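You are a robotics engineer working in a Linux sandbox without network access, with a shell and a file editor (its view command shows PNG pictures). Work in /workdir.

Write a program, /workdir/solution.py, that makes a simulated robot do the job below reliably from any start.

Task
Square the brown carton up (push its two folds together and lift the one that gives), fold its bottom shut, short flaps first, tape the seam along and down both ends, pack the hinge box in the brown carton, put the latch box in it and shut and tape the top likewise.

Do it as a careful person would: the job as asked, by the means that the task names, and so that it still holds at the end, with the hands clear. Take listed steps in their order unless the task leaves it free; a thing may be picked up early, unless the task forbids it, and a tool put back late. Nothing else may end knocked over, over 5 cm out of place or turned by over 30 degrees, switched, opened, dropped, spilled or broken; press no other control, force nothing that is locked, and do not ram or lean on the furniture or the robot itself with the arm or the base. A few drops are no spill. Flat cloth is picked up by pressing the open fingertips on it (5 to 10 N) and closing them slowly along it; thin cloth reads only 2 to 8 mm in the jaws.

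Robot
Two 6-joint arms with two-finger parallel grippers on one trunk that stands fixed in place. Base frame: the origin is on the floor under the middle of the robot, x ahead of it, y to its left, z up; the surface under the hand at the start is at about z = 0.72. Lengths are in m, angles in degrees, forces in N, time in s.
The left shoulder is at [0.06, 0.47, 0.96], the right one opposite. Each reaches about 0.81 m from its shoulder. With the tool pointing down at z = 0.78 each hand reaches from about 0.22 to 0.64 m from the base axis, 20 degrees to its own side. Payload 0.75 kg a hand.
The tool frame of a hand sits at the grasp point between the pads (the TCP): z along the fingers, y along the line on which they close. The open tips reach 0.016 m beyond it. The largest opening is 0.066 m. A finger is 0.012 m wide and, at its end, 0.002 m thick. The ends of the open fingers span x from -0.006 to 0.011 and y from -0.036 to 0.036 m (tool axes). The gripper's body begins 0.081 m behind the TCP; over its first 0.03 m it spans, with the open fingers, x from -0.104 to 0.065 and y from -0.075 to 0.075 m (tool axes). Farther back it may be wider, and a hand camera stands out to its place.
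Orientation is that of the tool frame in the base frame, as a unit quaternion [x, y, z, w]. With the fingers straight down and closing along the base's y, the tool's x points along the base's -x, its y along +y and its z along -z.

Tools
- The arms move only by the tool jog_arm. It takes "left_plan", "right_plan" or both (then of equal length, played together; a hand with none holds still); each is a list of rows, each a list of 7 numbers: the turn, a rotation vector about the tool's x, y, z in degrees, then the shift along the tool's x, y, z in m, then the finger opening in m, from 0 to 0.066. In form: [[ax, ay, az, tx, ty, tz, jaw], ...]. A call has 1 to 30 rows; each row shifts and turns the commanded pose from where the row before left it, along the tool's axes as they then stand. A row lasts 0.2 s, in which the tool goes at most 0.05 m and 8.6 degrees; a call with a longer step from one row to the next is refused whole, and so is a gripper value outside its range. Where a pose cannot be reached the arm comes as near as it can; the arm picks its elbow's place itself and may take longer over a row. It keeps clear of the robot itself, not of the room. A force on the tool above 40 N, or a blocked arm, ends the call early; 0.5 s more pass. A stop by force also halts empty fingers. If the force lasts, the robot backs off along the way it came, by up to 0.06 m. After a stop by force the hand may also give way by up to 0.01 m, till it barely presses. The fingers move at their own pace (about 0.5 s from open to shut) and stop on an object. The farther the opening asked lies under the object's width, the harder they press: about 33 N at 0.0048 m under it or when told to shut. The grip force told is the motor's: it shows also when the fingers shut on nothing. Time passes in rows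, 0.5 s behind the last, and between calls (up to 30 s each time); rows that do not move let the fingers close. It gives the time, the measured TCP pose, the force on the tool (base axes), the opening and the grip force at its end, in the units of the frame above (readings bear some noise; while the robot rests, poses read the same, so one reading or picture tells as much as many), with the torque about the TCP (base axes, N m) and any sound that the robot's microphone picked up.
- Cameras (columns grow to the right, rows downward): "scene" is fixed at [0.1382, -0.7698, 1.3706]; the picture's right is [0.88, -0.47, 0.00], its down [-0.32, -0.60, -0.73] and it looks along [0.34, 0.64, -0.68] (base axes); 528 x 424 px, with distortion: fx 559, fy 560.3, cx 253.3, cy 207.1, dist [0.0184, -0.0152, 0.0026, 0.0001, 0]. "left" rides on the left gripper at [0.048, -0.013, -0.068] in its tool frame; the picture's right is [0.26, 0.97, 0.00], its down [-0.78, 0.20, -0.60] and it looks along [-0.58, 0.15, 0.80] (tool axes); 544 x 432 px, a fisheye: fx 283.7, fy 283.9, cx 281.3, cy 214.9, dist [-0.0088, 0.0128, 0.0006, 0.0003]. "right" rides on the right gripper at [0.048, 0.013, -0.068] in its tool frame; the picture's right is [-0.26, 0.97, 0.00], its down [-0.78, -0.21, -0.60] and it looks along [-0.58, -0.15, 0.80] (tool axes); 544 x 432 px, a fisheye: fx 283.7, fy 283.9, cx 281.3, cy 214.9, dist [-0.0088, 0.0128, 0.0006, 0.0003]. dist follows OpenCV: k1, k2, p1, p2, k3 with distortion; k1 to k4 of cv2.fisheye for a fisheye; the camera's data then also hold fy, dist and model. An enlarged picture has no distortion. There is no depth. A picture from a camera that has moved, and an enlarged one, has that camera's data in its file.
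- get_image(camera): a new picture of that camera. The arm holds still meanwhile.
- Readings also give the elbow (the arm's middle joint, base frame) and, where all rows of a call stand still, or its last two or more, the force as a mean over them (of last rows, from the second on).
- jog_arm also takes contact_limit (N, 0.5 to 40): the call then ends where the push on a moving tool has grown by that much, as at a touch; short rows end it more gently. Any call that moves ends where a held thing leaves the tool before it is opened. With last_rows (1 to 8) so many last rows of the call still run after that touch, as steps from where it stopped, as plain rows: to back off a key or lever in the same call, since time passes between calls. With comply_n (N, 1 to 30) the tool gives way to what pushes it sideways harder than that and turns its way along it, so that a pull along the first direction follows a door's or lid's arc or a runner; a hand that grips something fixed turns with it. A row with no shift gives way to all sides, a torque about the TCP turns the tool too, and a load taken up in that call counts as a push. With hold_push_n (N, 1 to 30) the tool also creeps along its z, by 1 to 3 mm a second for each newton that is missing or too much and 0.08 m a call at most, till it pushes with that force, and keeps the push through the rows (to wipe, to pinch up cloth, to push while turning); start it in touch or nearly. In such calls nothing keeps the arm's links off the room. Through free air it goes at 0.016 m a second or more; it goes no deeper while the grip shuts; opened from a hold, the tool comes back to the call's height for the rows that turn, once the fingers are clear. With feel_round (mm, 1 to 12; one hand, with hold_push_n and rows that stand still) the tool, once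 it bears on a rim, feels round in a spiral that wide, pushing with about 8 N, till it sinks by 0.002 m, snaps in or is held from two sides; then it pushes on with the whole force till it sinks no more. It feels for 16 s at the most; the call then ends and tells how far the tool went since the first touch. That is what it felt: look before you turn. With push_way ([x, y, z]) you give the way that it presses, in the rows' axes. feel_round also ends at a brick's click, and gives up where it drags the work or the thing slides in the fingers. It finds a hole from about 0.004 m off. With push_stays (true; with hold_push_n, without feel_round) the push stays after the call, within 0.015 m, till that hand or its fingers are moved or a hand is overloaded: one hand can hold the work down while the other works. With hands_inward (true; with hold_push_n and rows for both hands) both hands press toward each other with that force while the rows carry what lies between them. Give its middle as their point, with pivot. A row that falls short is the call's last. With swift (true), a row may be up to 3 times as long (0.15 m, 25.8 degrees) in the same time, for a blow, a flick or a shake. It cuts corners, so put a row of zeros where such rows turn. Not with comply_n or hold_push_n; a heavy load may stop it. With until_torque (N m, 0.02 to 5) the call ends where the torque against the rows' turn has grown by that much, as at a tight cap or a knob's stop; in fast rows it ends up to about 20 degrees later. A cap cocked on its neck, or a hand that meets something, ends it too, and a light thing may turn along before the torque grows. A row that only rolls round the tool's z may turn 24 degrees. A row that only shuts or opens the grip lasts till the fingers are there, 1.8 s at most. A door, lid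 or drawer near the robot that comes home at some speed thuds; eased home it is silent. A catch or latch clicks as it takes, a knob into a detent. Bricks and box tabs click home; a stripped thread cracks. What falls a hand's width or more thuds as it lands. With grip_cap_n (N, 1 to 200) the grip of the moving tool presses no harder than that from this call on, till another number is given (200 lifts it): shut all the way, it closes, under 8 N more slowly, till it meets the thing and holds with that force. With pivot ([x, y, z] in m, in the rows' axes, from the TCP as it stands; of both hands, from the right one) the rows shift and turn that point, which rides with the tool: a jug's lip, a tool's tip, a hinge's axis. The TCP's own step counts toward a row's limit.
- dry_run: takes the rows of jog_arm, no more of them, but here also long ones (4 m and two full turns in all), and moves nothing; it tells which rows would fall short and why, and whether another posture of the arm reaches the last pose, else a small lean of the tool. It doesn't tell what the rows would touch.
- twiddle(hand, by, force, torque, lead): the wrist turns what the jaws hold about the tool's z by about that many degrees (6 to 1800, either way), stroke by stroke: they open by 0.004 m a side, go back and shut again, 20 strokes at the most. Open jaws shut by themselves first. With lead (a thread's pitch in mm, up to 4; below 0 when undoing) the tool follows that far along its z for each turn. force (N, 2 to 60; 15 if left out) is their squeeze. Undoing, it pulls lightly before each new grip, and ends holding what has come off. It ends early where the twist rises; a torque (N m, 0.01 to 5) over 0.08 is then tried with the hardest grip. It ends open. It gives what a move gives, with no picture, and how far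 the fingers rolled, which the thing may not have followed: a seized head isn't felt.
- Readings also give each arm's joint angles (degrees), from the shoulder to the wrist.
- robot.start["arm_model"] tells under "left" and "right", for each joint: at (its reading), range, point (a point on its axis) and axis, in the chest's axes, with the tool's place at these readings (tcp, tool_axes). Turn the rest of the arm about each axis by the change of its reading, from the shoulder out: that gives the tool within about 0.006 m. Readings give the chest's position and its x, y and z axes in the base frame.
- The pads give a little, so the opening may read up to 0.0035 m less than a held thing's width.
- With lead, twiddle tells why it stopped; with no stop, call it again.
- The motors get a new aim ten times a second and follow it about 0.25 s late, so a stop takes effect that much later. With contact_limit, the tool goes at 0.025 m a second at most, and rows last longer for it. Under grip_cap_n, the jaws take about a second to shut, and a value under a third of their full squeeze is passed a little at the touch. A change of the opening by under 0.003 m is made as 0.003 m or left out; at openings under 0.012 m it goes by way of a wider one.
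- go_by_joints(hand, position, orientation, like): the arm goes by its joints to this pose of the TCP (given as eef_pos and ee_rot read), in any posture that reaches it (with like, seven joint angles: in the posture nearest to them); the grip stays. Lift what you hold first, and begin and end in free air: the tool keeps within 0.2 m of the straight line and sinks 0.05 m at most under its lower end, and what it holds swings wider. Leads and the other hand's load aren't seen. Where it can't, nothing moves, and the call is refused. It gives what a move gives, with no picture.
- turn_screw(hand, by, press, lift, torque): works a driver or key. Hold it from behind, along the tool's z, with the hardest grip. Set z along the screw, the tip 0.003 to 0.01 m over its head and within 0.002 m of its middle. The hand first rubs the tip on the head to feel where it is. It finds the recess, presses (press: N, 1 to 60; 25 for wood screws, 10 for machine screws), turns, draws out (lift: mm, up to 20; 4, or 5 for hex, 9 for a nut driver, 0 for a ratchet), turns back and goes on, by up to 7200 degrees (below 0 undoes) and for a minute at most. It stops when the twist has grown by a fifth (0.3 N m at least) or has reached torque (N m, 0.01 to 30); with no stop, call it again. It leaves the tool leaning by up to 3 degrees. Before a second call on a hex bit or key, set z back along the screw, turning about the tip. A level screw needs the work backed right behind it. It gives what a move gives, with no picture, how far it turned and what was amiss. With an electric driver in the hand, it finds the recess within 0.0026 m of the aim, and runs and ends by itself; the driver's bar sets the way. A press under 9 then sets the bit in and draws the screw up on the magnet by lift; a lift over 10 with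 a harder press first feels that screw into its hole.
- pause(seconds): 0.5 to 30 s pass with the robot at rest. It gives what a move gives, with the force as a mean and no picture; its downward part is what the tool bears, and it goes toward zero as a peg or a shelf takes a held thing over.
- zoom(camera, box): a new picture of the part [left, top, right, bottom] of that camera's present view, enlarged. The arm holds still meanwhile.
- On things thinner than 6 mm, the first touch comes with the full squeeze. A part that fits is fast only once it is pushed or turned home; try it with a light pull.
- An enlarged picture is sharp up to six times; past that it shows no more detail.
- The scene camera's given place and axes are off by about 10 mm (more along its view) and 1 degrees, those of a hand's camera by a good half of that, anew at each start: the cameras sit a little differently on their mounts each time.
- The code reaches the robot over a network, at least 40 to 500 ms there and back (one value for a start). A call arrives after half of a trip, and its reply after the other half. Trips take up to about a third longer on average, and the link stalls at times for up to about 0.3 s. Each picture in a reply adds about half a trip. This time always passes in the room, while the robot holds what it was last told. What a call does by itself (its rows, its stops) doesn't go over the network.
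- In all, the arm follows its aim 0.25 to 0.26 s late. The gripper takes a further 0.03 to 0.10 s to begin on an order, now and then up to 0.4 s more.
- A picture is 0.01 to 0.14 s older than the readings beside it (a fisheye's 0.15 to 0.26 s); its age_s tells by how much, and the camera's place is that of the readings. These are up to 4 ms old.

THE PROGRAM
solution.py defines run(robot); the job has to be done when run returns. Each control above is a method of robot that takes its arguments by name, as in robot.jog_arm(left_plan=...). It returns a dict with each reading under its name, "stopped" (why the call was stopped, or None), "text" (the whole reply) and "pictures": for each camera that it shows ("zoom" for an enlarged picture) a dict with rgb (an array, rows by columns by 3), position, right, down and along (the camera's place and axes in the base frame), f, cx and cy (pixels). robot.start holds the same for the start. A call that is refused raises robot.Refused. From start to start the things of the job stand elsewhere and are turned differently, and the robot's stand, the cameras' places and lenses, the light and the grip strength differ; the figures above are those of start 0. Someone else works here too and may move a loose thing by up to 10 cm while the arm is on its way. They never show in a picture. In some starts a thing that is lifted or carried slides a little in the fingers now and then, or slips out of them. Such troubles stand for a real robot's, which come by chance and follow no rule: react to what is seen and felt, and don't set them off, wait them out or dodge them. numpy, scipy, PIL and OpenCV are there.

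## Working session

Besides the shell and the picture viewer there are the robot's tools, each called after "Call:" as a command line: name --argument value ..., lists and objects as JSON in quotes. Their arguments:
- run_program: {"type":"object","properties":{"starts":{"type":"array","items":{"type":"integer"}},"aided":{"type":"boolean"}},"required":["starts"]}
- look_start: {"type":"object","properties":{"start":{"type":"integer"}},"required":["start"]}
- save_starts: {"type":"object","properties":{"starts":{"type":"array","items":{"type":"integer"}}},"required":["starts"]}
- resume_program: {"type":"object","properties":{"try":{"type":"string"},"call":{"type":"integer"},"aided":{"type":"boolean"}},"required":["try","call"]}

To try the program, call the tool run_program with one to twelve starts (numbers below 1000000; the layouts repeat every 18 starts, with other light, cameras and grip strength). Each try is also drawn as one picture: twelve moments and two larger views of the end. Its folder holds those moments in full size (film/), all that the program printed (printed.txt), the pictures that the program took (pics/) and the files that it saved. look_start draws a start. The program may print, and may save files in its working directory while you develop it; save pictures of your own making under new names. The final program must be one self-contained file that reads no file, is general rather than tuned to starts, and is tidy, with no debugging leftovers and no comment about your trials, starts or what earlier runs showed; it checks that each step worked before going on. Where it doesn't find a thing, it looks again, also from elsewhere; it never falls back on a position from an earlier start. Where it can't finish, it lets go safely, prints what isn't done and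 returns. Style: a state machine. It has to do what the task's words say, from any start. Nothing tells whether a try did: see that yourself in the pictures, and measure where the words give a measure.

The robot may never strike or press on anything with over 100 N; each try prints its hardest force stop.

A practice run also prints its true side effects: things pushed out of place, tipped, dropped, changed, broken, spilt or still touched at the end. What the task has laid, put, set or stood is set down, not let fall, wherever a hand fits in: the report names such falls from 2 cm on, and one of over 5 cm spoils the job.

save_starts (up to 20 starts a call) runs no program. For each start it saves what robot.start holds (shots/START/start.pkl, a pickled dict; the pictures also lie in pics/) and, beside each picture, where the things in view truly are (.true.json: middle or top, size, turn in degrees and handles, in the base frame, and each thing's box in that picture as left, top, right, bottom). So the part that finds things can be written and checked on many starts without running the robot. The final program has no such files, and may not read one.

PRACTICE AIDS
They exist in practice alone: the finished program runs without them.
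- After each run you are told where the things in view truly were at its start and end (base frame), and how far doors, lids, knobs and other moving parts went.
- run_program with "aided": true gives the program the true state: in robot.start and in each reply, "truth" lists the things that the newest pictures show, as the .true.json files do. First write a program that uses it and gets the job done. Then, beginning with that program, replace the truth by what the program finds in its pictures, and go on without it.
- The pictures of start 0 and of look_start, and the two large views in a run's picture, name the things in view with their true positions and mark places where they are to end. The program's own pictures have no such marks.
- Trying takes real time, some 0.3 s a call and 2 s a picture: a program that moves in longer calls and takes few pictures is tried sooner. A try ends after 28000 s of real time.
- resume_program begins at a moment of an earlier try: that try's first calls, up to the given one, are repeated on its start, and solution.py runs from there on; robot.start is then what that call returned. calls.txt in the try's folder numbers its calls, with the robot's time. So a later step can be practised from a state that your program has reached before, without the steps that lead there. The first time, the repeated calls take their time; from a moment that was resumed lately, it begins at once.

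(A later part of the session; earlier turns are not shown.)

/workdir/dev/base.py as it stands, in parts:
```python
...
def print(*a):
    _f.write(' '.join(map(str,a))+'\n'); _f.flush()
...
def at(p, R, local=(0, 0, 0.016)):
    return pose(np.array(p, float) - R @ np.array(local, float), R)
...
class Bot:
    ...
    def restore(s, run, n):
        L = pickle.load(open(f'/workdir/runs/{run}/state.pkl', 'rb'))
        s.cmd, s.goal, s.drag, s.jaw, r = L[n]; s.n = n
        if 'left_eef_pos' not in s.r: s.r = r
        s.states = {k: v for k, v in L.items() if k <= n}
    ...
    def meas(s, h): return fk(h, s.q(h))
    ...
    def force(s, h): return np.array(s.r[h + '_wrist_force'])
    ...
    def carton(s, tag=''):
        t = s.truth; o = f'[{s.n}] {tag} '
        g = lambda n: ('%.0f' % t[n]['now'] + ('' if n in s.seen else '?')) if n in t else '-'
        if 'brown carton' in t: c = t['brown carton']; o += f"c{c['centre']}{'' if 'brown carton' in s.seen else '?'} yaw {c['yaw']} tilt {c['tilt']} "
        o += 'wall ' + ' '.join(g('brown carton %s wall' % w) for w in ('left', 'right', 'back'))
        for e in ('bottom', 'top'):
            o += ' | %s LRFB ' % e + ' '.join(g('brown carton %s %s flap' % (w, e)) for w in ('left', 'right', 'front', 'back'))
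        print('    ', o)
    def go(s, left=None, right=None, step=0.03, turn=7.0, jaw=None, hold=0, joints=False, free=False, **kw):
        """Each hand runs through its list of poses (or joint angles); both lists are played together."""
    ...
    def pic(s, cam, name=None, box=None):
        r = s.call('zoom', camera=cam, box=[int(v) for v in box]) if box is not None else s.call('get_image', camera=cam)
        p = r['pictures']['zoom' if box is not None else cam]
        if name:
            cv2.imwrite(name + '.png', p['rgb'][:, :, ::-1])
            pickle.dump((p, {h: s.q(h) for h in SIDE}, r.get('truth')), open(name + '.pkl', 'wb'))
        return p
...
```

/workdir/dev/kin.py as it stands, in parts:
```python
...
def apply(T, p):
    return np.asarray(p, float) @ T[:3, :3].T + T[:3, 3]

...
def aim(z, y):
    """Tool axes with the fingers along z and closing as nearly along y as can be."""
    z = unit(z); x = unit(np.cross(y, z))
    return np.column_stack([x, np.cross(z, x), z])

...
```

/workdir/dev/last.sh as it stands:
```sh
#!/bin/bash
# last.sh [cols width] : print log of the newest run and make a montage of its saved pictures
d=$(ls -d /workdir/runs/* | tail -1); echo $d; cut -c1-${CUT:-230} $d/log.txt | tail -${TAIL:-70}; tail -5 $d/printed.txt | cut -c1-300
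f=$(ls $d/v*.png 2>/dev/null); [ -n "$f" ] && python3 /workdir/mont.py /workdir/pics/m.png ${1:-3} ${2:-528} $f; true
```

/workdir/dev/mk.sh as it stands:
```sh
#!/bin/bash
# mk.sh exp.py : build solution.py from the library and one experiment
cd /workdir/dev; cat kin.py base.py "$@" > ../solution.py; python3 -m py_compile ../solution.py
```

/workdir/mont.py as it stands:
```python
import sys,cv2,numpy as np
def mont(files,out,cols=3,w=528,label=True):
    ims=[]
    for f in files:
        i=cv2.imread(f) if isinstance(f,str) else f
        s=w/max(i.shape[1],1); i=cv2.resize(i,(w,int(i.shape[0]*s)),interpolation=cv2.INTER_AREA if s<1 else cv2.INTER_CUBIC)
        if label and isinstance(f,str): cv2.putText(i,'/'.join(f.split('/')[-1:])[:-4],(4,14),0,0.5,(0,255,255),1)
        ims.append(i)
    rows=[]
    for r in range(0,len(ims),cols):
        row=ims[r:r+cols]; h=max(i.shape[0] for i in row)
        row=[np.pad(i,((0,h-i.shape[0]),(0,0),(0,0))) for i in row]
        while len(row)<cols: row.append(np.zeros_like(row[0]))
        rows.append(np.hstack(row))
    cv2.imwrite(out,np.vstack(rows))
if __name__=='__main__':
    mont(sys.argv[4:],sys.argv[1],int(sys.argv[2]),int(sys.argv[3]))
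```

```bash
cd /workdir/dev && ./last.sh
```

```text
/workdir/runs/012_start0
0.0065 21 [ 0.3184 -0.3597  0.0064] [ 0.3219 -0.0195  0.7193] [ 2.  -1.2 -3.8] [2.0, 2.0, 178.0] [0.32, -0.135, 0.722] 
0.0065 22 [ 0.3179 -0.3583  0.0064] [ 0.3219 -0.0195  0.7193] [-0.9 -1.7 -2.4] [2.0, 2.0, 178.0] [0.32, -0.135, 0.722] 
0.0065 23 [ 0.3199 -0.3561  0.0063] [ 0.3219 -0.0195  0.7193] [-3.  -1.1 -2.8] [2.0, 2.0, 178.0] [0.32, -0.135, 0.722] 
0.0065 24 [ 0.3198 -0.3544  0.0063] [ 0.3219 -0.0195  0.7193] [-2.3 -1.2 -2.8] [2.0, 2.0, 178.0] [0.32, -0.135, 0.722] 
0.0065 25 [ 0.3203 -0.3523  0.0064] [ 0.3219 -0.0195  0.7193] [-2.5 -1.4 -3.3] [2.0, 2.0, 178.0] [0.32, -0.135, 0.722] 
0.0065 26 [ 0.3209 -0.3505  0.0065] [ 0.3219 -0.0196  0.7192] [ 0.3 -1.5 -3.4] [2.0, 2.0, 178.0] [0.32, -0.135, 0.722] 
0.0065 27 [ 0.322  -0.3484  0.0065] [ 0.3219 -0.0196  0.7192] [ 4.5 -1.9 -5.2] [2.0, 2.0, 178.0] [0.32, -0.135, 0.722] 
0.0065 28 [ 0.3191 -0.3453  0.006 ] [ 0.3219 -0.0196  0.7192] [ 5.4 -2.2 -7. ] [2.0, 2.0, 178.0] [0.32, -0.135, 0.722] 
0.0065 29 [ 0.319  -0.3437  0.0063] [ 0.3219 -0.0196  0.7192] [ 1.6 -0.9 -5.4] [2.0, 2.0, 178.0] [0.32, -0.135, 0.722] 
0.0045 0 [ 0.324  -0.3534  0.0031] [ 0.3219 -0.0196  0.7192] [-6.  -0.4  7.1] [2.0, 2.0, 178.0] [0.32, -0.135, 0.724] 
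0.0045 1 [ 0.3199 -0.3508  0.0017] [ 0.3219 -0.0196  0.7192] [ 4.8 -2.  -4.9] [2.0, 2.0, 178.0] [0.322, -0.134, 0.725] 
0.0045 2 [ 0.3203 -0.3494  0.004 ] [ 0.3219 -0.0196  0.7192] [ 5.5 -1.7 -8.9] [2.0, 2.0, 178.0] [0.322, -0.134, 0.723] 
0.0045 3 [ 0.3202 -0.3479  0.005 ] [ 0.3219 -0.0196  0.7192] [ 5.5 -1.6 -9.3] [2.0, 2.0, 178.0] [0.322, -0.133, 0.722] 
0.0045 4 [ 0.3201 -0.3461  0.0049] [ 0.3219 -0.0196  0.7192] [ 5.9 -2.1 -6.7] [2.0, 2.0, 178.0] [0.322, -0.133, 0.722] 
0.0045 5 [ 0.3197 -0.3439  0.0051] [ 0.3219 -0.0196  0.7192] [ 5.1 -1.9 -5.1] [2.0, 2.0, 178.0] [0.322, -0.133, 0.722] 
0.0045 6 [ 0.32   -0.3424  0.0051] [ 0.3219 -0.0196  0.7192] [ 6.  -1.6 -4.3] [2.0, 2.0, 178.0] [0.322, -0.133, 0.722] 
0.0045 7 [ 0.3201 -0.3407  0.0052] [ 0.3219 -0.0196  0.7192] [ 5.6 -1.6 -2.3] [2.0, 2.0, 178.0] [0.322, -0.133, 0.722] 
0.0045 8 [ 0.3192 -0.3387  0.0048] [ 0.3219 -0.0196  0.7192] [0.2 0.2 1. ] [2.0, 2.0, 178.0] [0.322, -0.132, 0.722] 
0.0045 9 [ 0.3201 -0.3372  0.0053] [ 0.3219 -0.0196  0.7192] [-0.9 -1.5  3.9] [2.0, 2.0, 178.0] [0.322, -0.132, 0.722] 
0.0045 10 [ 0.3194 -0.3344  0.004 ] [ 0.3219 -0.0196  0.7192] [-3.3 -0.6  6.3] [2.0, 2.0, 178.0] [0.322, -0.131, 0.723] 
0.0045 11 [ 0.3188 -0.3324  0.0043] [ 0.3219 -0.0196  0.7192] [-5.4 -1.2  4.3] [2.0, 2.0, 178.0] [0.322, -0.131, 0.723] 
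0.0045 12 [ 0.3206 -0.3305  0.0044] [ 0.3219 -0.0196  0.7192] [-4.3 -0.6  4.1] [2.0, 2.0, 178.0] [0.322, -0.131, 0.723] 
0.0045 13 [ 0.3207 -0.3283  0.0044] [ 0.3219 -0.0196  0.7192] [-1.6 -1.   2.9] [2.0, 2.0, 178.0] [0.322, -0.131, 0.723] 
0.0045 14 [ 0.3209 -0.327   0.0043] [ 0.3219 -0.0196  0.7192] [ 0.9 -0.8  1.5] [2.0, 2.0, 178.0] [0.322, -0.131, 0.723] 
0.0045 15 [ 0.3212 -0.3247  0.0045] [ 0.3219 -0.0196  0.7192] [ 2.2 -1.7  1.9] [2.0, 2.0, 178.0] [0.322, -0.131, 0.723] 
0.0045 16 [ 0.3206 -0.3231  0.0043] [ 0.3219 -0.0196  0.7192] [ 4.5 -1.8  0.2] [2.0, 2.0, 178.0] [0.322, -0.13, 0.723] 
0.0045 17 [ 0.3196 -0.3207  0.0041] [ 0.3219 -0.0196  0.7192] [ 3.4 -1.1 -1.1] [2.0, 2.0, 178.0] [0.322, -0.13, 0.723] 
0.0045 18 [ 0.3197 -0.3192  0.0041] [ 0.3219 -0.0196  0.7192] [ 3.6 -2.3 -1.4] [2.0, 2.0, 178.0] [0.322, -0.13, 0.723] 
0.0045 19 [ 0.3188 -0.3177  0.0041] [ 0.3219 -0.0196  0.7192] [ 1.3 -1.1 -2.6] [2.0, 2.0, 178.0] [0.322, -0.13, 0.724] 
0.0045 20 [ 0.3183 -0.3154  0.0035] [ 0.3219 -0.0196  0.7192] [-3.1 -0.7 -3. ] [2.0, 2.0, 178.0] [0.322, -0.13, 0.724] 
0.0045 21 [ 0.3216 -0.3137  0.0043] [ 0.3219 -0.0196  0.7192] [-3.4 -0.8 -4.9] [2.0, 2.0, 178.0] [0.322, -0.129, 0.724] 
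0.0045 22 [ 0.3217 -0.3111  0.0046] [ 0.3219 -0.0196  0.7192] [ 1.1 -1.2 -6. ] [2.0, 2.0, 178.0] [0.322, -0.129, 0.724] 
0.0045 23 [ 0.3209 -0.3092  0.0049] [ 0.3219 -0.0196  0.7192] [ 4.4 -1.1 -7.9] [2.0, 2.0, 178.0] [0.322, -0.129, 0.724] 
0.0045 24 [ 0.3208 -0.307   0.0052] [ 0.3219 -0.0196  0.7192] [ 5.4 -1.1 -7.5] [2.0, 2.0, 178.0] [0.322, -0.129, 0.724] 
0.0045 25 [ 0.3206 -0.3048  0.0054] [ 0.3219 -0.0196  0.7192] [ 2.5 -0.3 -5.3] [2.0, 2.0, 178.0] [0.322, -0.129, 0.724] 
0.0045 26 [ 0.3219 -0.3022  0.0054] [ 0.3219 -0.0196  0.7192] [ 3.3 -0.9  0.1] [2.0, 2.0, 178.0] [0.322, -0.13, 0.724] 
0.0045 27 [ 0.3205 -0.3009  0.0048] [ 0.3219 -0.0196  0.7192] [1.9 0.6 2.2] [2.0, 2.0, 178.0] [0.322, -0.13, 0.724] 
0.0045 28 [ 0.3195 -0.299   0.0047] [ 0.3219 -0.0196  0.7192] [ 1.6 -1.6  3.1] [2.0, 2.0, 178.0] [0.322, -0.13, 0.724] 
0.0045 29 [ 0.3187 -0.2969  0.0043] [ 0.3219 -0.0196  0.7192] [-3.3 -1.5  4.9] [2.0, 2.0, 178.0] [0.322, -0.13, 0.724] 
0.008 0 [ 0.3238 -0.3076  0.0085] [ 0.322  -0.0196  0.7193] [-5.8 -1.1  5.5] [2.0, 2.0, 178.0] [0.322, -0.133, 0.722] 
0.008 1 [ 0.3242 -0.3044  0.0085] [ 0.322  -0.0196  0.7193] [ 2.4 -1.5  3.7] [2.0, 2.0, 178.0] [0.322, -0.133, 0.722] 
0.008 2 [ 0.3186 -0.3032  0.0067] [ 0.322  -0.0196  0.7193] [ 3.2 -0.8  2. ] [2.0, 2.0, 178.0] [0.322, -0.133, 0.722] 
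0.008 3 [ 0.3172 -0.3021  0.0064] [ 0.322  -0.0196  0.7193] [-0.5  0.9  0.4] [2.0, 2.0, 178.0] [0.322, -0.133, 0.722] 
0.008 4 [ 0.3206 -0.3     0.0074] [ 0.322  -0.0196  0.7193] [-2.8 -1.9 -3.4] [2.0, 2.0, 178.0] [0.322, -0.133, 0.722] 
0.008 5 [ 0.3212 -0.2983  0.0074] [ 0.322  -0.0196  0.7193] [-2.7 -1.9 -4.5] [2.0, 2.0, 178.0] [0.322, -0.133, 0.722] 
0.008 6 [ 0.3202 -0.296   0.0073] [ 0.322  -0.0196  0.7193] [-1.4 -1.6 -5.9] [2.0, 2.0, 178.0] [0.322, -0.133, 0.722] 
0.008 7 [ 0.3225 -0.2931  0.0085] [ 0.322  -0.0196  0.7193] [ 2.  -1.2 -7.6] [2.0, 2.0, 178.0] [0.322, -0.133, 0.722] 
0.008 8 [ 0.3219 -0.2908  0.0089] [ 0.322  -0.0196  0.7193] [ 4.2  0.4 -8.4] [2.0, 2.0, 178.0] [0.322, -0.133, 0.722] 
0.008 9 [ 0.3207 -0.2887  0.0087] [ 0.322  -0.0196  0.7193] [ 5.4 -0.4 -6.3] [2.0, 2.0, 178.0] [0.322, -0.133, 0.722] 
0.008 10 [ 0.3202 -0.2872  0.009 ] [ 0.322  -0.0196  0.7193] [ 1.3  0.1 -1.1] [2.0, 2.0, 178.0] [0.322, -0.133, 0.722] 
0.008 11 [ 0.3197 -0.2847  0.0091] [ 0.322  -0.0196  0.7193] [-4.2 -2.1  3.2] [2.0, 2.0, 178.0] [0.322, -0.133, 0.722] 
0.008 12 [ 0.32   -0.2828  0.0081] [ 0.322  -0.0196  0.7193] [-5.5 -2.3  6.6] [2.0, 2.0, 178.0] [0.322, -0.133, 0.722] 
0.008 13 [ 0.3223 -0.2805  0.008 ] [ 0.322  -0.0196  0.7193] [-5.  -1.3  4.8] [2.0, 2.0, 178.0] [0.322, -0.133, 0.722] 
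0.008 14 [ 0.3209 -0.2785  0.0082] [ 0.322  -0.0197  0.7193] [-0.5 -1.1  3.3] [2.0, 2.0, 178.0] [0.322, -0.133, 0.722] 
0.008 15 [ 0.3204 -0.2766  0.0078] [ 0.322  -0.0196  0.7193] [-2.7 -2.1  5.7] [2.0, 2.0, 178.0] [0.322, -0.133, 0.722] 
0.008 16 [ 0.3197 -0.2748  0.0074] [ 0.322  -0.0197  0.7193] [-6.3 -2.2  5.8] [2.0, 2.0, 178.0] [0.322, -0.133, 0.722] 
0.008 17 [ 0.3199 -0.2727  0.0076] [ 0.322  -0.0197  0.7193] [-4.1 -1.9  5.2] [2.0, 2.0, 178.0] [0.322, -0.133, 0.722] 
0.008 18 [ 0.3202 -0.2712  0.0079] [ 0.322  -0.0197  0.7193] [-4.4 -2.1  2.2] [2.0, 2.0, 178.0] [0.322, -0.133, 0.722] 
0.008 19 [ 0.321  -0.2696  0.0082] [ 0.322  -0.0197  0.7193] [-4.8 -2.5  4.8] [2.0, 2.0, 178.0] [0.322, -0.133, 0.722] 
0.008 20 [ 0.3216 -0.2672  0.0082] [ 0.322  -0.0197  0.7193] [-1.4 -1.7  4.3] [2.0, 2.0, 178.0] [0.322, -0.133, 0.722] 
0.008 21 [ 0.3213 -0.2649  0.0081] [ 0.322  -0.0197  0.7193] [-0.2 -1.7  3.9] [2.0, 2.0, 178.0] [0.322, -0.133, 0.722] 
0.008 22 [ 0.3208 -0.2633  0.0075] [ 0.322  -0.0197  0.7193] [-2.1 -1.6  5.5] [2.0, 2.0, 178.0] [0.322, -0.133, 0.722] 
0.008 23 [ 0.3191 -0.2615  0.0071] [ 0.322  -0.0197  0.7193] [-2.9 -1.2  3.1] [2.0, 2.0, 178.0] [0.322, -0.133, 0.722] 
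0.008 24 [ 0.318  -0.2598  0.007 ] [ 0.322  -0.0197  0.7193] [-4.2 -2.   0.7] [2.0, 2.0, 178.0] [0.322, -0.133, 0.722] 
0.008 25 [ 0.3175 -0.258   0.0068] [ 0.322  -0.0197  0.7193] [-2.7 -2.  -0.2] [2.0, 2.0, 178.0] [0.322, -0.133, 0.722] 
0.008 26 [ 0.3184 -0.2552  0.0075] [ 0.322  -0.0197  0.7193] [-3.9 -1.  -1. ] [2.0, 2.0, 178.0] [0.322, -0.133, 0.722] 
0.008 27 [ 0.32   -0.2538  0.0078] [ 0.322  -0.0197  0.7193] [-4.1 -1.7 -1.4] [2.0, 2.0, 178.0] [0.322, -0.133, 0.722] 
0.008 28 [ 0.3197 -0.2514  0.0081] [ 0.322  -0.0197  0.7193] [-2.7 -2.3  0.4] [2.0, 2.0, 178.0] [0.322, -0.133, 0.722] 
0.008 29 [ 0.3205 -0.2497  0.0085] [ 0.322  -0.0197  0.7193] [-2.2 -2.5  0.9] [2.0, 2.0, 178.0] [0.322, -0.133, 0.722] 
     [108]  c[0.322, -0.133, 0.722] yaw -91.0 tilt 0 wall 2 2 178 | bottom LRFB 0 -0 -0 0 | top LRFB 0 0 -0? 0
```

```bash
cd /workdir/dev && head -12 ../runs/012_start0/log.txt | cut -c1-200
```

```text
table [ 0.3228 -0.4098  0.7268] [ 0.3217 -0.0188  0.7193]
0.0065 0 [ 0.3218 -0.4013  0.0046] [ 0.3217 -0.0192  0.7193] [-5.2  0.5  6.4] [2.0, 2.0, 178.0] [0.32, -0.135, 0.722] 
0.0065 1 [ 0.3193 -0.3991  0.0041] [ 0.3217 -0.0193  0.7193] [ 5.4 -3.4 -7.4] [2.0, 2.0, 178.0] [0.32, -0.135, 0.722] 
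0.0065 2 [ 0.3198 -0.3987  0.0068] [ 0.3218 -0.0193  0.7193] [ 5.5 -2.9 -9.3] [2.0, 2.0, 178.0] [0.32, -0.135, 0.722] 
0.0065 3 [ 0.3187 -0.3963  0.0069] [ 0.3218 -0.0194  0.7193] [ 6.4 -2.3 -8.6] [2.0, 2.0, 178.0] [0.32, -0.135, 0.722] 
0.0065 4 [ 0.3195 -0.3932  0.0069] [ 0.3218 -0.0194  0.7193] [ 2.4 -1.2 -6. ] [2.0, 2.0, 178.0] [0.32, -0.135, 0.722] 
0.0065 5 [ 0.3195 -0.3915  0.0067] [ 0.3218 -0.0194  0.7193] [ 5.3 -2.4 -5.6] [2.0, 2.0, 178.0] [0.32, -0.135, 0.722] 
0.0065 6 [ 0.3194 -0.3895  0.0065] [ 0.3218 -0.0194  0.7193] [ 4.9 -2.4 -6.4] [2.0, 2.0, 178.0] [0.32, -0.135, 0.722] 
0.0065 7 [ 0.3199 -0.3881  0.0067] [ 0.3218 -0.0195  0.7193] [ 4.5 -2.6 -5.7] [2.0, 2.0, 178.0] [0.32, -0.135, 0.722] 
0.0065 8 [ 0.32   -0.3854  0.0068] [ 0.3218 -0.0195  0.7193] [ 4.6 -1.8 -5.9] [2.0, 2.0, 178.0] [0.32, -0.135, 0.722] 
0.0065 9 [ 0.3199 -0.3839  0.0069] [ 0.3218 -0.0195  0.7193] [ 4.6 -3.4 -7.2] [2.0, 2.0, 178.0] [0.32, -0.135, 0.722] 
0.0065 10 [ 0.3206 -0.3814  0.0067] [ 0.3218 -0.0195  0.7193] [ 2.8 -2.1 -4.1] [2.0, 2.0, 178.0] [0.32, -0.135, 0.722] 
```

View /workdir/pics/m.png

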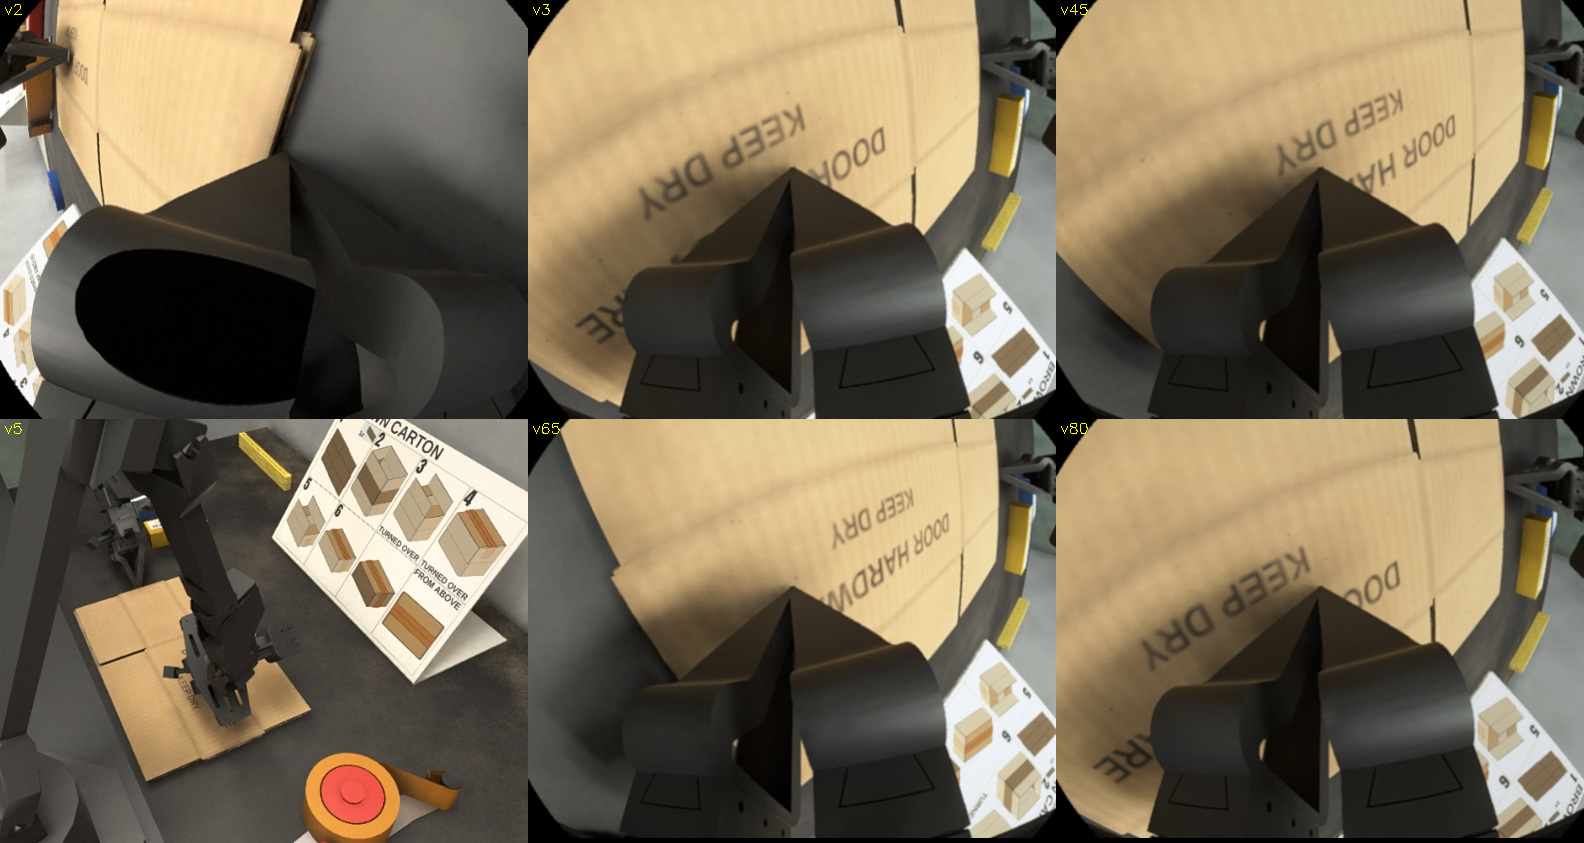

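```bash
cd /workdir/dev && cat > e4.py <<'EOF'
OFF0={'left':[0.55,0.76,-0.96,-2.36,1.49,-1.82],'right':[1.22,-0.01,0.62,-3.03,-1.77,-5.37]}
def run(robot):
    b = Bot(robot,OFF0); b.restore('010_start0',4); x=0.32
    RR=aim([0,0.8,-1],[0,1,0.8])
    ang=lambda: [b.truth['brown carton %s wall'%w]['now'] for w in('left','right','back')]
    tip=lambda h: apply(b.meas(h),[0,0,0.016])
    b.go(right=[at([x,-0.41,0.74],RR),at([x,-0.41,0.726],RR)],step=0.006,free=True)
    y0=-0.398
    for z in (0.7254,0.7235,0.727):
        g=np.array([x,y0-0.004,z])
        b.go(right=[at(g+[0,0,0.002],RR)],step=0.004,free=True)
        for i in range(22):
            e=np.array([x,0,z])-tip('right'); 
            g+= [0.2*e[0],0.003 if b.force('right')[1]>-8 else 0.002,0.4*e[2]]
            r=b.go(right=at(g,RR),hold=1)
            if b.force('right')[1]<-6: print(z,i,tip('right'),tip('left')[1:],b.force('right'),ang()[0],b.truth['brown carton']['centre'],r['stopped'] or '')
            if ang()[0]>6 or r['stopped'] or b.force('right')[1]<-34 or tip('right')[1]>-0.37: break
        if ang()[0]>6: break
        b.pic('right','v%d'%(z*1e4))
        y0=b.truth['brown carton']['centre'][1]-0.263
        b.go(right=at([x,y0-0.006,z],RR),step=0.004)
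    b.carton()
EOF
./mk.sh e4.py
```

```text
(no output)
```

Call:
resume_program --try "010_start0" --call 4 --aided true

```text
start 0: the program ran to its end; ended at 67 s after 50 calls; force stops 0; side effects: pk carton is still touched; pk carton right is still touched; picture: runs/013_start0/film.png
truly, at the start (base frame, m): brown carton middle [0.32, -0.135, 0.722], turned -90.0 degrees; hinge box middle [0.394, 0.201, 0.734], turned -170.0 degrees; brown carton inside top [0.28, -0.135, 0.798], turned -90.0 degrees; latch box middle [0.444, 0.1, 0.737], turned 175.0 degrees; brown carton left wall middle [0.32, -0.1, 0.728], turned to 2.0 degrees (shut 90.0, open 0.0); brown carton left top flap middle [0.4, -0.1, 0.728], turned to 0.0 degrees (shut 90.0, open 0.0); brown carton left bottom flap middle [0.24, -0.1, 0.728], turned to 0.0 degrees (shut 90.0, open 0.0); brown carton front top flap middle [0.404, -0.135, 0.722], turned to 0.0 degrees (shut 90.0, open 0.0); brown carton front bottom flap middle [0.236, -0.135, 0.722], turned to 0.0 degrees (shut 90.0, open 0.0); brown carton back wall middle [0.32, -0.285, 0.731], turned to 178.0 degrees (shut 90.0, open 0.0); brown carton back top flap middle [0.404, -0.285, 0.731], turned to 0.0 degrees (shut 90.0, open 0.0); brown carton back bottom flap middle [0.236, -0.285, 0.731], turned to 0.0 degrees (shut 90.0, open 0.0); brown carton right wall middle [0.32, -0.32, 0.724], turned to 2.0 degrees (shut 90.0, open 0.0); brown carton right top flap middle [0.4, -0.32, 0.724], turned to -0.0 degrees (shut 90.0, open 0.0); brown carton right bottom flap middle [0.24, -0.32, 0.724], turned to -0.0 degrees (shut 90.0, open 0.0); leaflet middle [0.699, -0.21, 0.853], turned -90.0 degrees
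truly, at the end (base frame, m): brown carton middle [0.32, -0.131, 0.722], turned -90.0 degrees; hinge box middle [0.394, 0.201, 0.734], turned -170.0 degrees; brown carton inside top [0.281, -0.131, 0.8], turned -90.0 degrees; latch box middle [0.444, 0.1, 0.737], turned 175.0 degrees; brown carton left wall middle [0.32, -0.096, 0.729], turned to 2.0 degrees (shut 90.0, open 0.0); brown carton right wall middle [0.322, -0.316, 0.726], turned to 2.0 degrees (shut 90.0, open 0.0); brown carton right bottom flap middle [0.242, -0.316, 0.726], turned to 0.1 degrees (shut 90.0, open 0.0); brown carton left top flap middle [0.4, -0.095, 0.728], turned to -0.1 degrees (shut 90.0, open 0.0); brown carton left bottom flap middle [0.24, -0.096, 0.73], turned to 0.0 degrees (shut 90.0, open 0.0); brown carton back wall middle [0.321, -0.281, 0.732], turned to 178.0 degrees (shut 90.0, open 0.0); brown carton back bottom flap middle [0.237, -0.281, 0.733], turned to 0.0 degrees (shut 90.0, open 0.0); brown carton front top flap middle [0.404, -0.13, 0.722], turned to 0.5 degrees (shut 90.0, open 0.0); brown carton front bottom flap middle [0.236, -0.131, 0.723], turned to 0.3 degrees (shut 90.0, open 0.0); brown carton back top flap middle [0.405, -0.28, 0.731], turned to 0.0 degrees (shut 90.0, open 0.0); red tape gun middle [0.362, -0.557, 0.749], turned 9.0 degrees; leaflet middle [0.699, -0.21, 0.853], turned -90.0 degrees
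truly, parts that move: brown carton left wall turns from 90 (shut) to 0 (open) degrees: 2 at the start, 2 to 2.6 on the way, 2 at the end; brown carton left top flap turns from 90 (shut) to 0 (open) degrees: 0 at the start, -0.1 to 0 on the way, -0.1 at the end; brown carton left bottom flap turns from 90 (shut) to 0 (open) degrees: 0 at the start, 0 to 0 on the way, 0 at the end; brown carton front top flap turns from 90 (shut) to 0 (open) degrees: 0 at the start, 0 to 0.5 on the way, 0.5 at the end; brown carton front bottom flap turns from 90 (shut) to 0 (open) degrees: 0 at the start, 0 to 0.3 on the way, 0.3 at the end; brown carton back wall turns from 90 (shut) to 0 (open) degrees: 178 at the start, 177.4 to 178 on the way, 178 at the end; brown carton back top flap turns from 90 (shut) to 0 (open) degrees: 0 at the start, 0 to 0 on the way, 0 at the end; brown carton back bottom flap turns from 90 (shut) to 0 (open) degrees: 0 at the start, 0 to 0 on the way, 0 at the end
```

```bash
cd /workdir/dev && ./last.sh
```

```text
/workdir/runs/013_start0
0.7254 3 [ 0.3181 -0.3917  0.7245] [-0.019   0.7192] [ 1.9 -6.8 -2.4] 2.0 [0.321, -0.13, 0.722] 
0.7254 4 [ 0.3196 -0.391   0.7246] [-0.0188  0.7191] [  1.6 -10.5  -2.9] 2.0 [0.322, -0.13, 0.722] 
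0.7254 5 [ 0.3206 -0.3908  0.7247] [-0.0182  0.7193] [  1.9 -12.   -1.8] 2.0 [0.323, -0.13, 0.722] 
0.7254 6 [ 0.3217 -0.3902  0.7245] [-0.0175  0.7192] [  4.2 -15.2  -3.2] 2.0 [0.324, -0.129, 0.722] 
0.7254 7 [ 0.3225 -0.3894  0.7244] [-0.0171  0.7194] [  5.5 -16.8  -2.8] 2.0 [0.325, -0.128, 0.722] 
0.7254 8 [ 0.3228 -0.3885  0.7252] [-0.0163  0.7192] [  5.5 -19.7  -4.1] 2.0 [0.326, -0.128, 0.722] 
0.7254 9 [ 0.3229 -0.3883  0.725 ] [-0.0161  0.7192] [  5.6 -21.4  -2.7] 2.0 [0.326, -0.127, 0.722] 
0.7254 10 [ 0.3244 -0.3874  0.7256] [-0.0156  0.7193] [  5.7 -22.8  -8.1] 2.6 [0.327, -0.127, 0.722] 
0.7254 11 [ 0.324  -0.3865  0.7254] [-0.0148  0.7191] [  5.4 -26.4  -8.4] 2.4 [0.328, -0.126, 0.722] 
0.7254 12 [ 0.3235 -0.3858  0.7252] [-0.0146  0.7192] [  7.1 -25.3  -8.1] 2.3 [0.328, -0.125, 0.722] 
0.7254 13 [ 0.3237 -0.3859  0.7247] [-0.0144  0.7191] [  6.1 -28.5  -8.2] 2.1 [0.328, -0.125, 0.722] 
0.7254 14 [ 0.3238 -0.3855  0.7247] [-0.0143  0.7194] [  6.1 -32.2  -8.5] 2.0 [0.328, -0.125, 0.722] 
0.7254 15 [ 0.3237 -0.3852  0.7246] [-0.0141  0.7193] [  5.2 -35.5  -6.4] 2.0 [0.329, -0.125, 0.722] 
0.7235 0 [ 0.3204 -0.3907  0.7233] [-0.0195  0.7197] [ -1.9 -10.8  17.1] 2.0 [0.322, -0.13, 0.722] 
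0.7235 1 [ 0.3203 -0.3908  0.7231] [-0.0196  0.7198] [ -2.3 -13.4  19.7] 2.0 [0.322, -0.13, 0.722] 
0.7235 2 [ 0.32   -0.3905  0.7231] [-0.0195  0.7199] [ -1.1 -17.1  15. ] 2.0 [0.322, -0.13, 0.722] 
0.7235 3 [ 0.32   -0.3902  0.723 ] [-0.0193  0.7201] [  0.5 -20.3  14.3] 2.0 [0.323, -0.13, 0.722] 
0.7235 4 [ 0.3199 -0.3899  0.723 ] [-0.019   0.7202] [ -0.5 -22.6  12.1] 2.0 [0.323, -0.13, 0.722] 
0.7235 5 [ 0.32   -0.3895  0.7231] [-0.0182  0.7202] [ -1.1 -25.2  10.7] 2.0 [0.324, -0.129, 0.722] 
0.7235 6 [ 0.3203 -0.3881  0.7237] [-0.0171  0.7198] [  1.5 -24.4   7.2] 2.0 [0.325, -0.128, 0.722] 
0.7235 7 [ 0.3206 -0.3876  0.7238] [-0.0166  0.7195] [ -2.6 -27.6  10.7] 2.0 [0.325, -0.127, 0.722] 
0.7235 8 [ 0.3209 -0.3873  0.7237] [-0.016   0.7192] [ -1.2 -31.5  13.1] 2.0 [0.326, -0.127, 0.722] 
0.7235 9 [ 0.3213 -0.3869  0.7237] [-0.0156  0.7192] [ -2.6 -34.9  14. ] 2.0 [0.326, -0.126, 0.722] 
0.727 1 [ 0.3191 -0.3911  0.7253] [-0.0204  0.7194] [-1.1 -9.4  1. ] 2.0 [0.321, -0.131, 0.722] 
0.727 2 [ 0.3194 -0.3908  0.7247] [-0.0197  0.7196] [  1.3 -12.3  -3.3] 2.0 [0.322, -0.13, 0.722] 
0.727 3 [ 0.3201 -0.3904  0.7253] [-0.0194  0.7196] [  4.1 -15.1  -8. ] 2.0 [0.322, -0.13, 0.722] 
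0.727 4 [ 0.3205 -0.3901  0.7247] [-0.0188  0.7192] [  2.4 -17.1  -7.6] 2.0 [0.323, -0.13, 0.722] 
0.727 5 [ 0.3216 -0.3896  0.7258] [-0.0185  0.7193] [  3.5 -19.5  -8.4] 2.0 [0.324, -0.129, 0.722] 
0.727 6 [ 0.3218 -0.389   0.7265] [-0.0179  0.7192] [  4.3 -22.4  -9.1] 2.0 [0.324, -0.129, 0.723] 
0.727 7 [ 0.322  -0.3885  0.7266] [-0.0175  0.7193] [  4.6 -22.5  -8.8] 2.0 [0.325, -0.128, 0.723] 
0.727 8 [ 0.3217 -0.388   0.7267] [-0.017   0.7194] [  4.2 -25.9  -8.2] 2.0 [0.325, -0.128, 0.723] 
0.727 9 [ 0.3223 -0.3875  0.7268] [-0.0164  0.7193] [  3.7 -27.7  -7.9] 2.0 [0.326, -0.127, 0.723] 
0.727 10 [ 0.3221 -0.387   0.7274] [-0.0158  0.7193] [  5.1 -30.   -8.2] 2.0 [0.326, -0.126, 0.723] 
0.727 11 [ 0.3227 -0.3865  0.7271] [-0.0153  0.7193] [  2.8 -30.7  -6.5] 2.0 [0.327, -0.126, 0.723] 
0.727 12 [ 0.3238 -0.3856  0.7268] [-0.0145  0.7193] [  2.8 -33.7  -6.5] 2.0 [0.328, -0.125, 0.723] 
0.727 13 [ 0.3238 -0.3851  0.7265] [-0.0137  0.7194] [  4.6 -36.3  -6.8] 2.0 [0.328, -0.124, 0.723] 
     [54]  c[0.32, -0.131, 0.722] yaw -90.0 tilt 1 wall 2 2 178 | bottom LRFB 0 0 0 0 | top LRFB -0 0 0 0
```

```bash
cd /workdir/dev && cat > e4.py <<'EOF'
OFF0={'left':[0.55,0.76,-0.96,-2.36,1.49,-1.82],'right':[1.22,-0.01,0.62,-3.03,-1.77,-5.37]}
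def run(robot):
    b = Bot(robot,OFF0); b.restore('010_start0',4); x=0.32
    RR=aim([0,0.8,-1],[0,1,0.8])
    ang=lambda: [b.truth['brown carton %s wall'%w]['now'] for w in('left','right','back')]
    tip=lambda h: apply(b.meas(h),[0,0,0.016])
    say=lambda t,r: print(b.n,t,tip('right'),tip('left')[1:],b.force('right'),ang()[0],b.truth['brown carton']['centre'],b.truth['brown carton']['tilt'],r['stopped'] or '')
    b.go(right=[at([x,-0.41,0.74],RR),at([x,-0.41,0.726],RR)],step=0.006,free=True)
    y0=-0.398; z=0.7254
    g=np.array([x,y0-0.004,z])
    b.go(right=[at(g+[0,0,0.002],RR)],step=0.004,free=True)
    for i in range(22):
        e=np.array([x,0,z])-tip('right'); 
        g+= [0.2*e[0],0.003 if b.force('right')[1]>-8 else 0.002,0.4*e[2]]
        r=b.go(right=at(g,RR),hold=1)
        if b.force('right')[1]<-25: break
    say('in',r)
    for i in range(14):
        g+=[0,0,0.001 if i<6 else 0.003]
        r=b.go(right=at(g,RR),hold=1); say('up',r)
    b.pic('right','v1'); b.pic('left','v2'); b.pic('scene','v3')
    b.carton()
EOF
./mk.sh e4.py
```

```text
(no output)
```

Call:
resume_program --try "010_start0" --call 4 --aided true

```text
start 0: the program ran to its end; ended at 43 s after 32 calls; force stops 0; side effects: pk carton is still touched; pk carton right is still touched; picture: runs/014_start0/film.png
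truly, at the start (base frame, m): brown carton middle [0.32, -0.135, 0.722], turned -90.0 degrees; hinge box middle [0.394, 0.201, 0.734], turned -170.0 degrees; brown carton inside top [0.28, -0.135, 0.798], turned -90.0 degrees; latch box middle [0.444, 0.1, 0.737], turned 175.0 degrees; brown carton left wall middle [0.32, -0.1, 0.728], turned to 2.0 degrees (shut 90.0, open 0.0); brown carton left top flap middle [0.4, -0.1, 0.728], turned to 0.0 degrees (shut 90.0, open 0.0); brown carton left bottom flap middle [0.24, -0.1, 0.728], turned to 0.0 degrees (shut 90.0, open 0.0); brown carton front top flap middle [0.404, -0.135, 0.722], turned to 0.0 degrees (shut 90.0, open 0.0); brown carton front bottom flap middle [0.236, -0.135, 0.722], turned to 0.0 degrees (shut 90.0, open 0.0); brown carton back wall middle [0.32, -0.285, 0.731], turned to 178.0 degrees (shut 90.0, open 0.0); brown carton back top flap middle [0.404, -0.285, 0.731], turned to 0.0 degrees (shut 90.0, open 0.0); brown carton back bottom flap middle [0.236, -0.285, 0.731], turned to 0.0 degrees (shut 90.0, open 0.0); brown carton right wall middle [0.32, -0.32, 0.724], turned to 2.0 degrees (shut 90.0, open 0.0); brown carton right top flap middle [0.4, -0.32, 0.724], turned to -0.0 degrees (shut 90.0, open 0.0); brown carton right bottom flap middle [0.24, -0.32, 0.724], turned to -0.0 degrees (shut 90.0, open 0.0); leaflet middle [0.699, -0.21, 0.853], turned -90.0 degrees
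truly, at the end (base frame, m): brown carton middle [0.325, -0.125, 0.731], turned -92.0 degrees; hinge box middle [0.394, 0.201, 0.734], turned -170.0 degrees; brown carton inside top [0.286, -0.117, 0.807], turned -92.0 degrees; latch box middle [0.444, 0.1, 0.737], turned 175.0 degrees; brown carton left wall middle [0.326, -0.09, 0.735], turned to 2.0 degrees (shut 90.0, open 0.0); brown carton right wall middle [0.32, -0.309, 0.749], turned to 2.0 degrees (shut 90.0, open 0.0); brown carton left top flap middle [0.406, -0.092, 0.735], turned to 0.0 degrees (shut 90.0, open 0.0); brown carton left bottom flap middle [0.246, -0.087, 0.734], turned to 0.0 degrees (shut 90.0, open 0.0); brown carton right bottom flap middle [0.24, -0.307, 0.749], turned to -0.0 degrees (shut 90.0, open 0.0); brown carton back wall middle [0.321, -0.274, 0.753], turned to 178.0 degrees (shut 90.0, open 0.0); brown carton front bottom flap middle [0.241, -0.123, 0.731], turned to 0.3 degrees (shut 90.0, open 0.0); brown carton back top flap middle [0.405, -0.276, 0.753], turned to 0.0 degrees (shut 90.0, open 0.0); brown carton back bottom flap middle [0.237, -0.271, 0.753], turned to 0.0 degrees (shut 90.0, open 0.0); red tape gun middle [0.362, -0.557, 0.749], turned 9.0 degrees; leaflet middle [0.699, -0.21, 0.853], turned -90.0 degrees
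truly, parts that move: brown carton left wall turns from 90 (shut) to 0 (open) degrees: 2 at the start, 2 to 2 on the way, 2 at the end; brown carton left top flap turns from 90 (shut) to 0 (open) degrees: 0 at the start, 0 to 0 on the way, 0 at the end; brown carton left bottom flap turns from 90 (shut) to 0 (open) degrees: 0 at the start, 0 to 0 on the way, 0 at the end; brown carton front top flap turns from 90 (shut) to 0 (open) degrees: 0 at the start, 0 to 0 on the way, 0 at the end; brown carton front bottom flap turns from 90 (shut) to 0 (open) degrees: 0 at the start, 0 to 0.3 on the way, 0.3 at the end; brown carton back wall turns from 90 (shut) to 0 (open) degrees: 178 at the start, 178 to 178 on the way, 178 at the end; brown carton back top flap turns from 90 (shut) to 0 (open) degrees: 0 at the start, 0 to 0 on the way, 0 at the end; brown carton back bottom flap turns from 90 (shut) to 0 (open) degrees: 0 at the start, 0 to 0 on the way, 0 at the end
```

```bash
cd /workdir/dev && ./last.sh
```

```text
/workdir/runs/014_start0
19 in [ 0.3252 -0.387   0.7251] [-0.0157  0.7193] [  6.3 -27.4  -6.3] 2.0 [0.326, -0.126, 0.722] 0 
20 up [ 0.3254 -0.387   0.7257] [-0.0157  0.7193] [  6.3 -24.7  -8.3] 2.0 [0.326, -0.126, 0.722] 0 
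21 up [ 0.3248 -0.3868  0.7266] [-0.0156  0.7194] [  7.4 -24.8  -8.2] 2.0 [0.326, -0.126, 0.722] 0 
22 up [ 0.3217 -0.3862  0.7263] [-0.0155  0.7193] [  5.4 -25.9  -8.2] 2.0 [0.325, -0.126, 0.722] 0 
23 up [ 0.3213 -0.3862  0.7265] [-0.0153  0.7193] [  5.8 -24.5  -9.9] 2.0 [0.325, -0.126, 0.723] 0 
24 up [ 0.321  -0.3861  0.7278] [-0.0154  0.7193] [  4.  -23.   -9.8] 2.0 [0.325, -0.126, 0.723] 1 
25 up [ 0.3213 -0.3862  0.7288] [-0.0153  0.7193] [  5.7 -24.1 -10. ] 2.0 [0.325, -0.126, 0.723] 1 
26 up [ 0.3206 -0.3858  0.7318] [-0.0151  0.7193] [  1.4 -24.1  -8.8] 2.0 [0.325, -0.126, 0.724] 1 
27 up [ 0.3212 -0.3852  0.7358] [-0.015   0.7193] [  2.7 -24.5  -8.1] 2.0 [0.325, -0.126, 0.725] 2 
28 up [ 0.3217 -0.3852  0.7395] [-0.0149  0.7193] [  6.2 -24.4  -9.1] 2.0 [0.326, -0.125, 0.726] 2 
29 up [ 0.3218 -0.385   0.7426] [-0.0149  0.7194] [  4.8 -21.4  -8.5] 2.0 [0.326, -0.125, 0.727] 3 
30 up [ 0.3215 -0.3848  0.7458] [-0.0148  0.7191] [  5.9 -22.7  -9.2] 2.0 [0.326, -0.125, 0.728] 3 
31 up [ 0.3216 -0.3845  0.7489] [-0.0147  0.7191] [  5.9 -22.3  -8.1] 2.0 [0.326, -0.125, 0.729] 4 
32 up [ 0.3211 -0.3841  0.7524] [-0.0148  0.7191] [  5.7 -21.1  -9. ] 2.0 [0.325, -0.125, 0.73] 4 
33 up [ 0.321  -0.3839  0.7554] [-0.0148  0.7191] [  5.  -19.5  -8.1] 2.0 [0.325, -0.125, 0.731] 5 
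     [36]  c[0.325, -0.125, 0.731] yaw -92.0 tilt 5 wall 2 2 178 | bottom LRFB 0 -0 0 0 | top LRFB 0 -0? 0? 0
```

```bash
cd /workdir/dev && cat > e4.py <<'EOF'
OFF0={'left':[0.55,0.76,-0.96,-2.36,1.49,-1.82],'right':[1.22,-0.01,0.62,-3.03,-1.77,-5.37]}
def run(robot):
    b = Bot(robot,OFF0); b.restore('010_start0',4); x=0.32
    RR=aim([0,0.8,-1],[0,1,0.8]); RL=aim([0,-0.85,-1],[0,1,-0.85])
    ang=lambda: [b.truth['brown carton %s wall'%w]['now'] for w in('left','right','back')]
    tip=lambda h: apply(b.meas(h),[0,0,0.016])
    say=lambda t,r: print(b.n,t,tip('right'),tip('left'),b.force('right'),ang()[0],b.truth['brown carton']['centre'],b.truth['brown carton']['tilt'],r['stopped'] or '')
    zl,z=0.7228,0.728
    b.go(right=[at([x,-0.41,0.74],RR),at([x,-0.41,z],RR)],left=[at([x,-0.015,0.728],RL),at([x,-0.02,zl+.001],RL)],step=0.006,free=True)
    g=np.array([x,-0.402,z]); gl=np.array([x,-0.02,zl])
    for i in range(22):
        e=np.array([x,0,z])-tip('right'); el=np.array([x,0,zl])-tip('left')
        g+= [0.2*e[0],0.002,0.4*e[2]]; gl+=[0.2*el[0],-0.001,0.4*el[2]]
        r=b.go(right=at(g,RR),left=at(gl,RL),hold=1); say('in',r)
        if b.force('right')[1]<-20: break
    for i in range(14):
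        g+=[0,0,0.001 if i<6 else 0.003]
        r=b.go(right=at(g,RR),hold=1); say('up',r)
    b.pic('right','v1'); b.pic('left','v2'); b.pic('scene','v3')
    b.carton()
EOF
./mk.sh e4.py
```

```text
(no output)
```

Call:
resume_program --try "010_start0" --call 4 --aided true

```text
start 0: the program ran to its end; ended at 39 s after 28 calls; force stops 0; side effects: pk carton is still touched; pk carton back is still touched; pk carton left is still touched; picture: runs/015_start0/film.png
truly, at the start (base frame, m): brown carton middle [0.32, -0.135, 0.722], turned -90.0 degrees; hinge box middle [0.394, 0.201, 0.734], turned -170.0 degrees; brown carton inside top [0.28, -0.135, 0.798], turned -90.0 degrees; latch box middle [0.444, 0.1, 0.737], turned 175.0 degrees; brown carton left wall middle [0.32, -0.1, 0.728], turned to 2.0 degrees (shut 90.0, open 0.0); brown carton left top flap middle [0.4, -0.1, 0.728], turned to 0.0 degrees (shut 90.0, open 0.0); brown carton left bottom flap middle [0.24, -0.1, 0.728], turned to 0.0 degrees (shut 90.0, open 0.0); brown carton front top flap middle [0.404, -0.135, 0.722], turned to 0.0 degrees (shut 90.0, open 0.0); brown carton front bottom flap middle [0.236, -0.135, 0.722], turned to 0.0 degrees (shut 90.0, open 0.0); brown carton back wall middle [0.32, -0.285, 0.731], turned to 178.0 degrees (shut 90.0, open 0.0); brown carton back top flap middle [0.404, -0.285, 0.731], turned to 0.0 degrees (shut 90.0, open 0.0); brown carton back bottom flap middle [0.236, -0.285, 0.731], turned to 0.0 degrees (shut 90.0, open 0.0); brown carton right wall middle [0.32, -0.32, 0.724], turned to 2.0 degrees (shut 90.0, open 0.0); brown carton right top flap middle [0.4, -0.32, 0.724], turned to -0.0 degrees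 (shut 90.0, open 0.0); brown carton right bottom flap middle [0.24, -0.32, 0.724], turned to -0.0 degrees (shut 90.0, open 0.0); leaflet middle [0.699, -0.21, 0.853], turned -90.0 degrees
truly, at the end (base frame, m): brown carton middle [0.327, -0.133, 0.722], turned -90.0 degrees; hinge box middle [0.394, 0.201, 0.734], turned -170.0 degrees; brown carton inside top [0.287, -0.133, 0.798], turned -90.0 degrees; latch box middle [0.444, 0.1, 0.737], turned 175.0 degrees; brown carton left wall middle [0.327, -0.095, 0.744], turned to 14.2 degrees (shut 90.0, open 0.0); brown carton right wall middle [0.326, -0.316, 0.74], turned to 14.2 degrees (shut 90.0, open 0.0); brown carton left bottom flap middle [0.247, -0.095, 0.744], turned to 0.0 degrees (shut 90.0, open 0.0); brown carton right bottom flap middle [0.246, -0.316, 0.74], turned to -0.0 degrees (shut 90.0, open 0.0); brown carton left top flap middle [0.407, -0.095, 0.744], turned to 0.0 degrees (shut 90.0, open 0.0); brown carton back wall middle [0.326, -0.278, 0.763], turned to 165.8 degrees (shut 90.0, open 0.0); brown carton back bottom flap middle [0.242, -0.278, 0.763], turned to 0.0 degrees (shut 90.0, open 0.0); brown carton front bottom flap middle [0.243, -0.132, 0.722], turned to 0.0 degrees (shut 90.0, open 0.0); brown carton back top flap middle [0.41, -0.279, 0.763], turned to 0.0 degrees (shut 90.0, open 0.0); red tape gun middle [0.361, -0.557, 0.749], turned 9.0 degrees; leaflet middle [0.699, -0.21, 0.853], turned -90.0 degrees
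truly, parts that move: brown carton left wall turns from 90 (shut) to 0 (open) degrees: 2 at the start, 2 to 14.2 on the way, 14.2 at the end; brown carton left top flap turns from 90 (shut) to 0 (open) degrees: 0 at the start, 0 to 0 on the way, 0 at the end; brown carton left bottom flap turns from 90 (shut) to 0 (open) degrees: 0 at the start, 0 to 0 on the way, 0 at the end; brown carton front top flap turns from 90 (shut) to 0 (open) degrees: 0 at the start, 0 to 0 on the way, 0 at the end; brown carton front bottom flap turns from 90 (shut) to 0 (open) degrees: 0 at the start, 0 to 0 on the way, 0 at the end; brown carton back wall turns from 90 (shut) to 0 (open) degrees: 178 at the start, 165.8 to 178 on the way, 165.8 at the end; brown carton back top flap turns from 90 (shut) to 0 (open) degrees: 0 at the start, 0 to 0 on the way, 0 at the end; brown carton back bottom flap turns from 90 (shut) to 0 (open) degrees: 0 at the start, 0 to 0 on the way, 0 at the end
```

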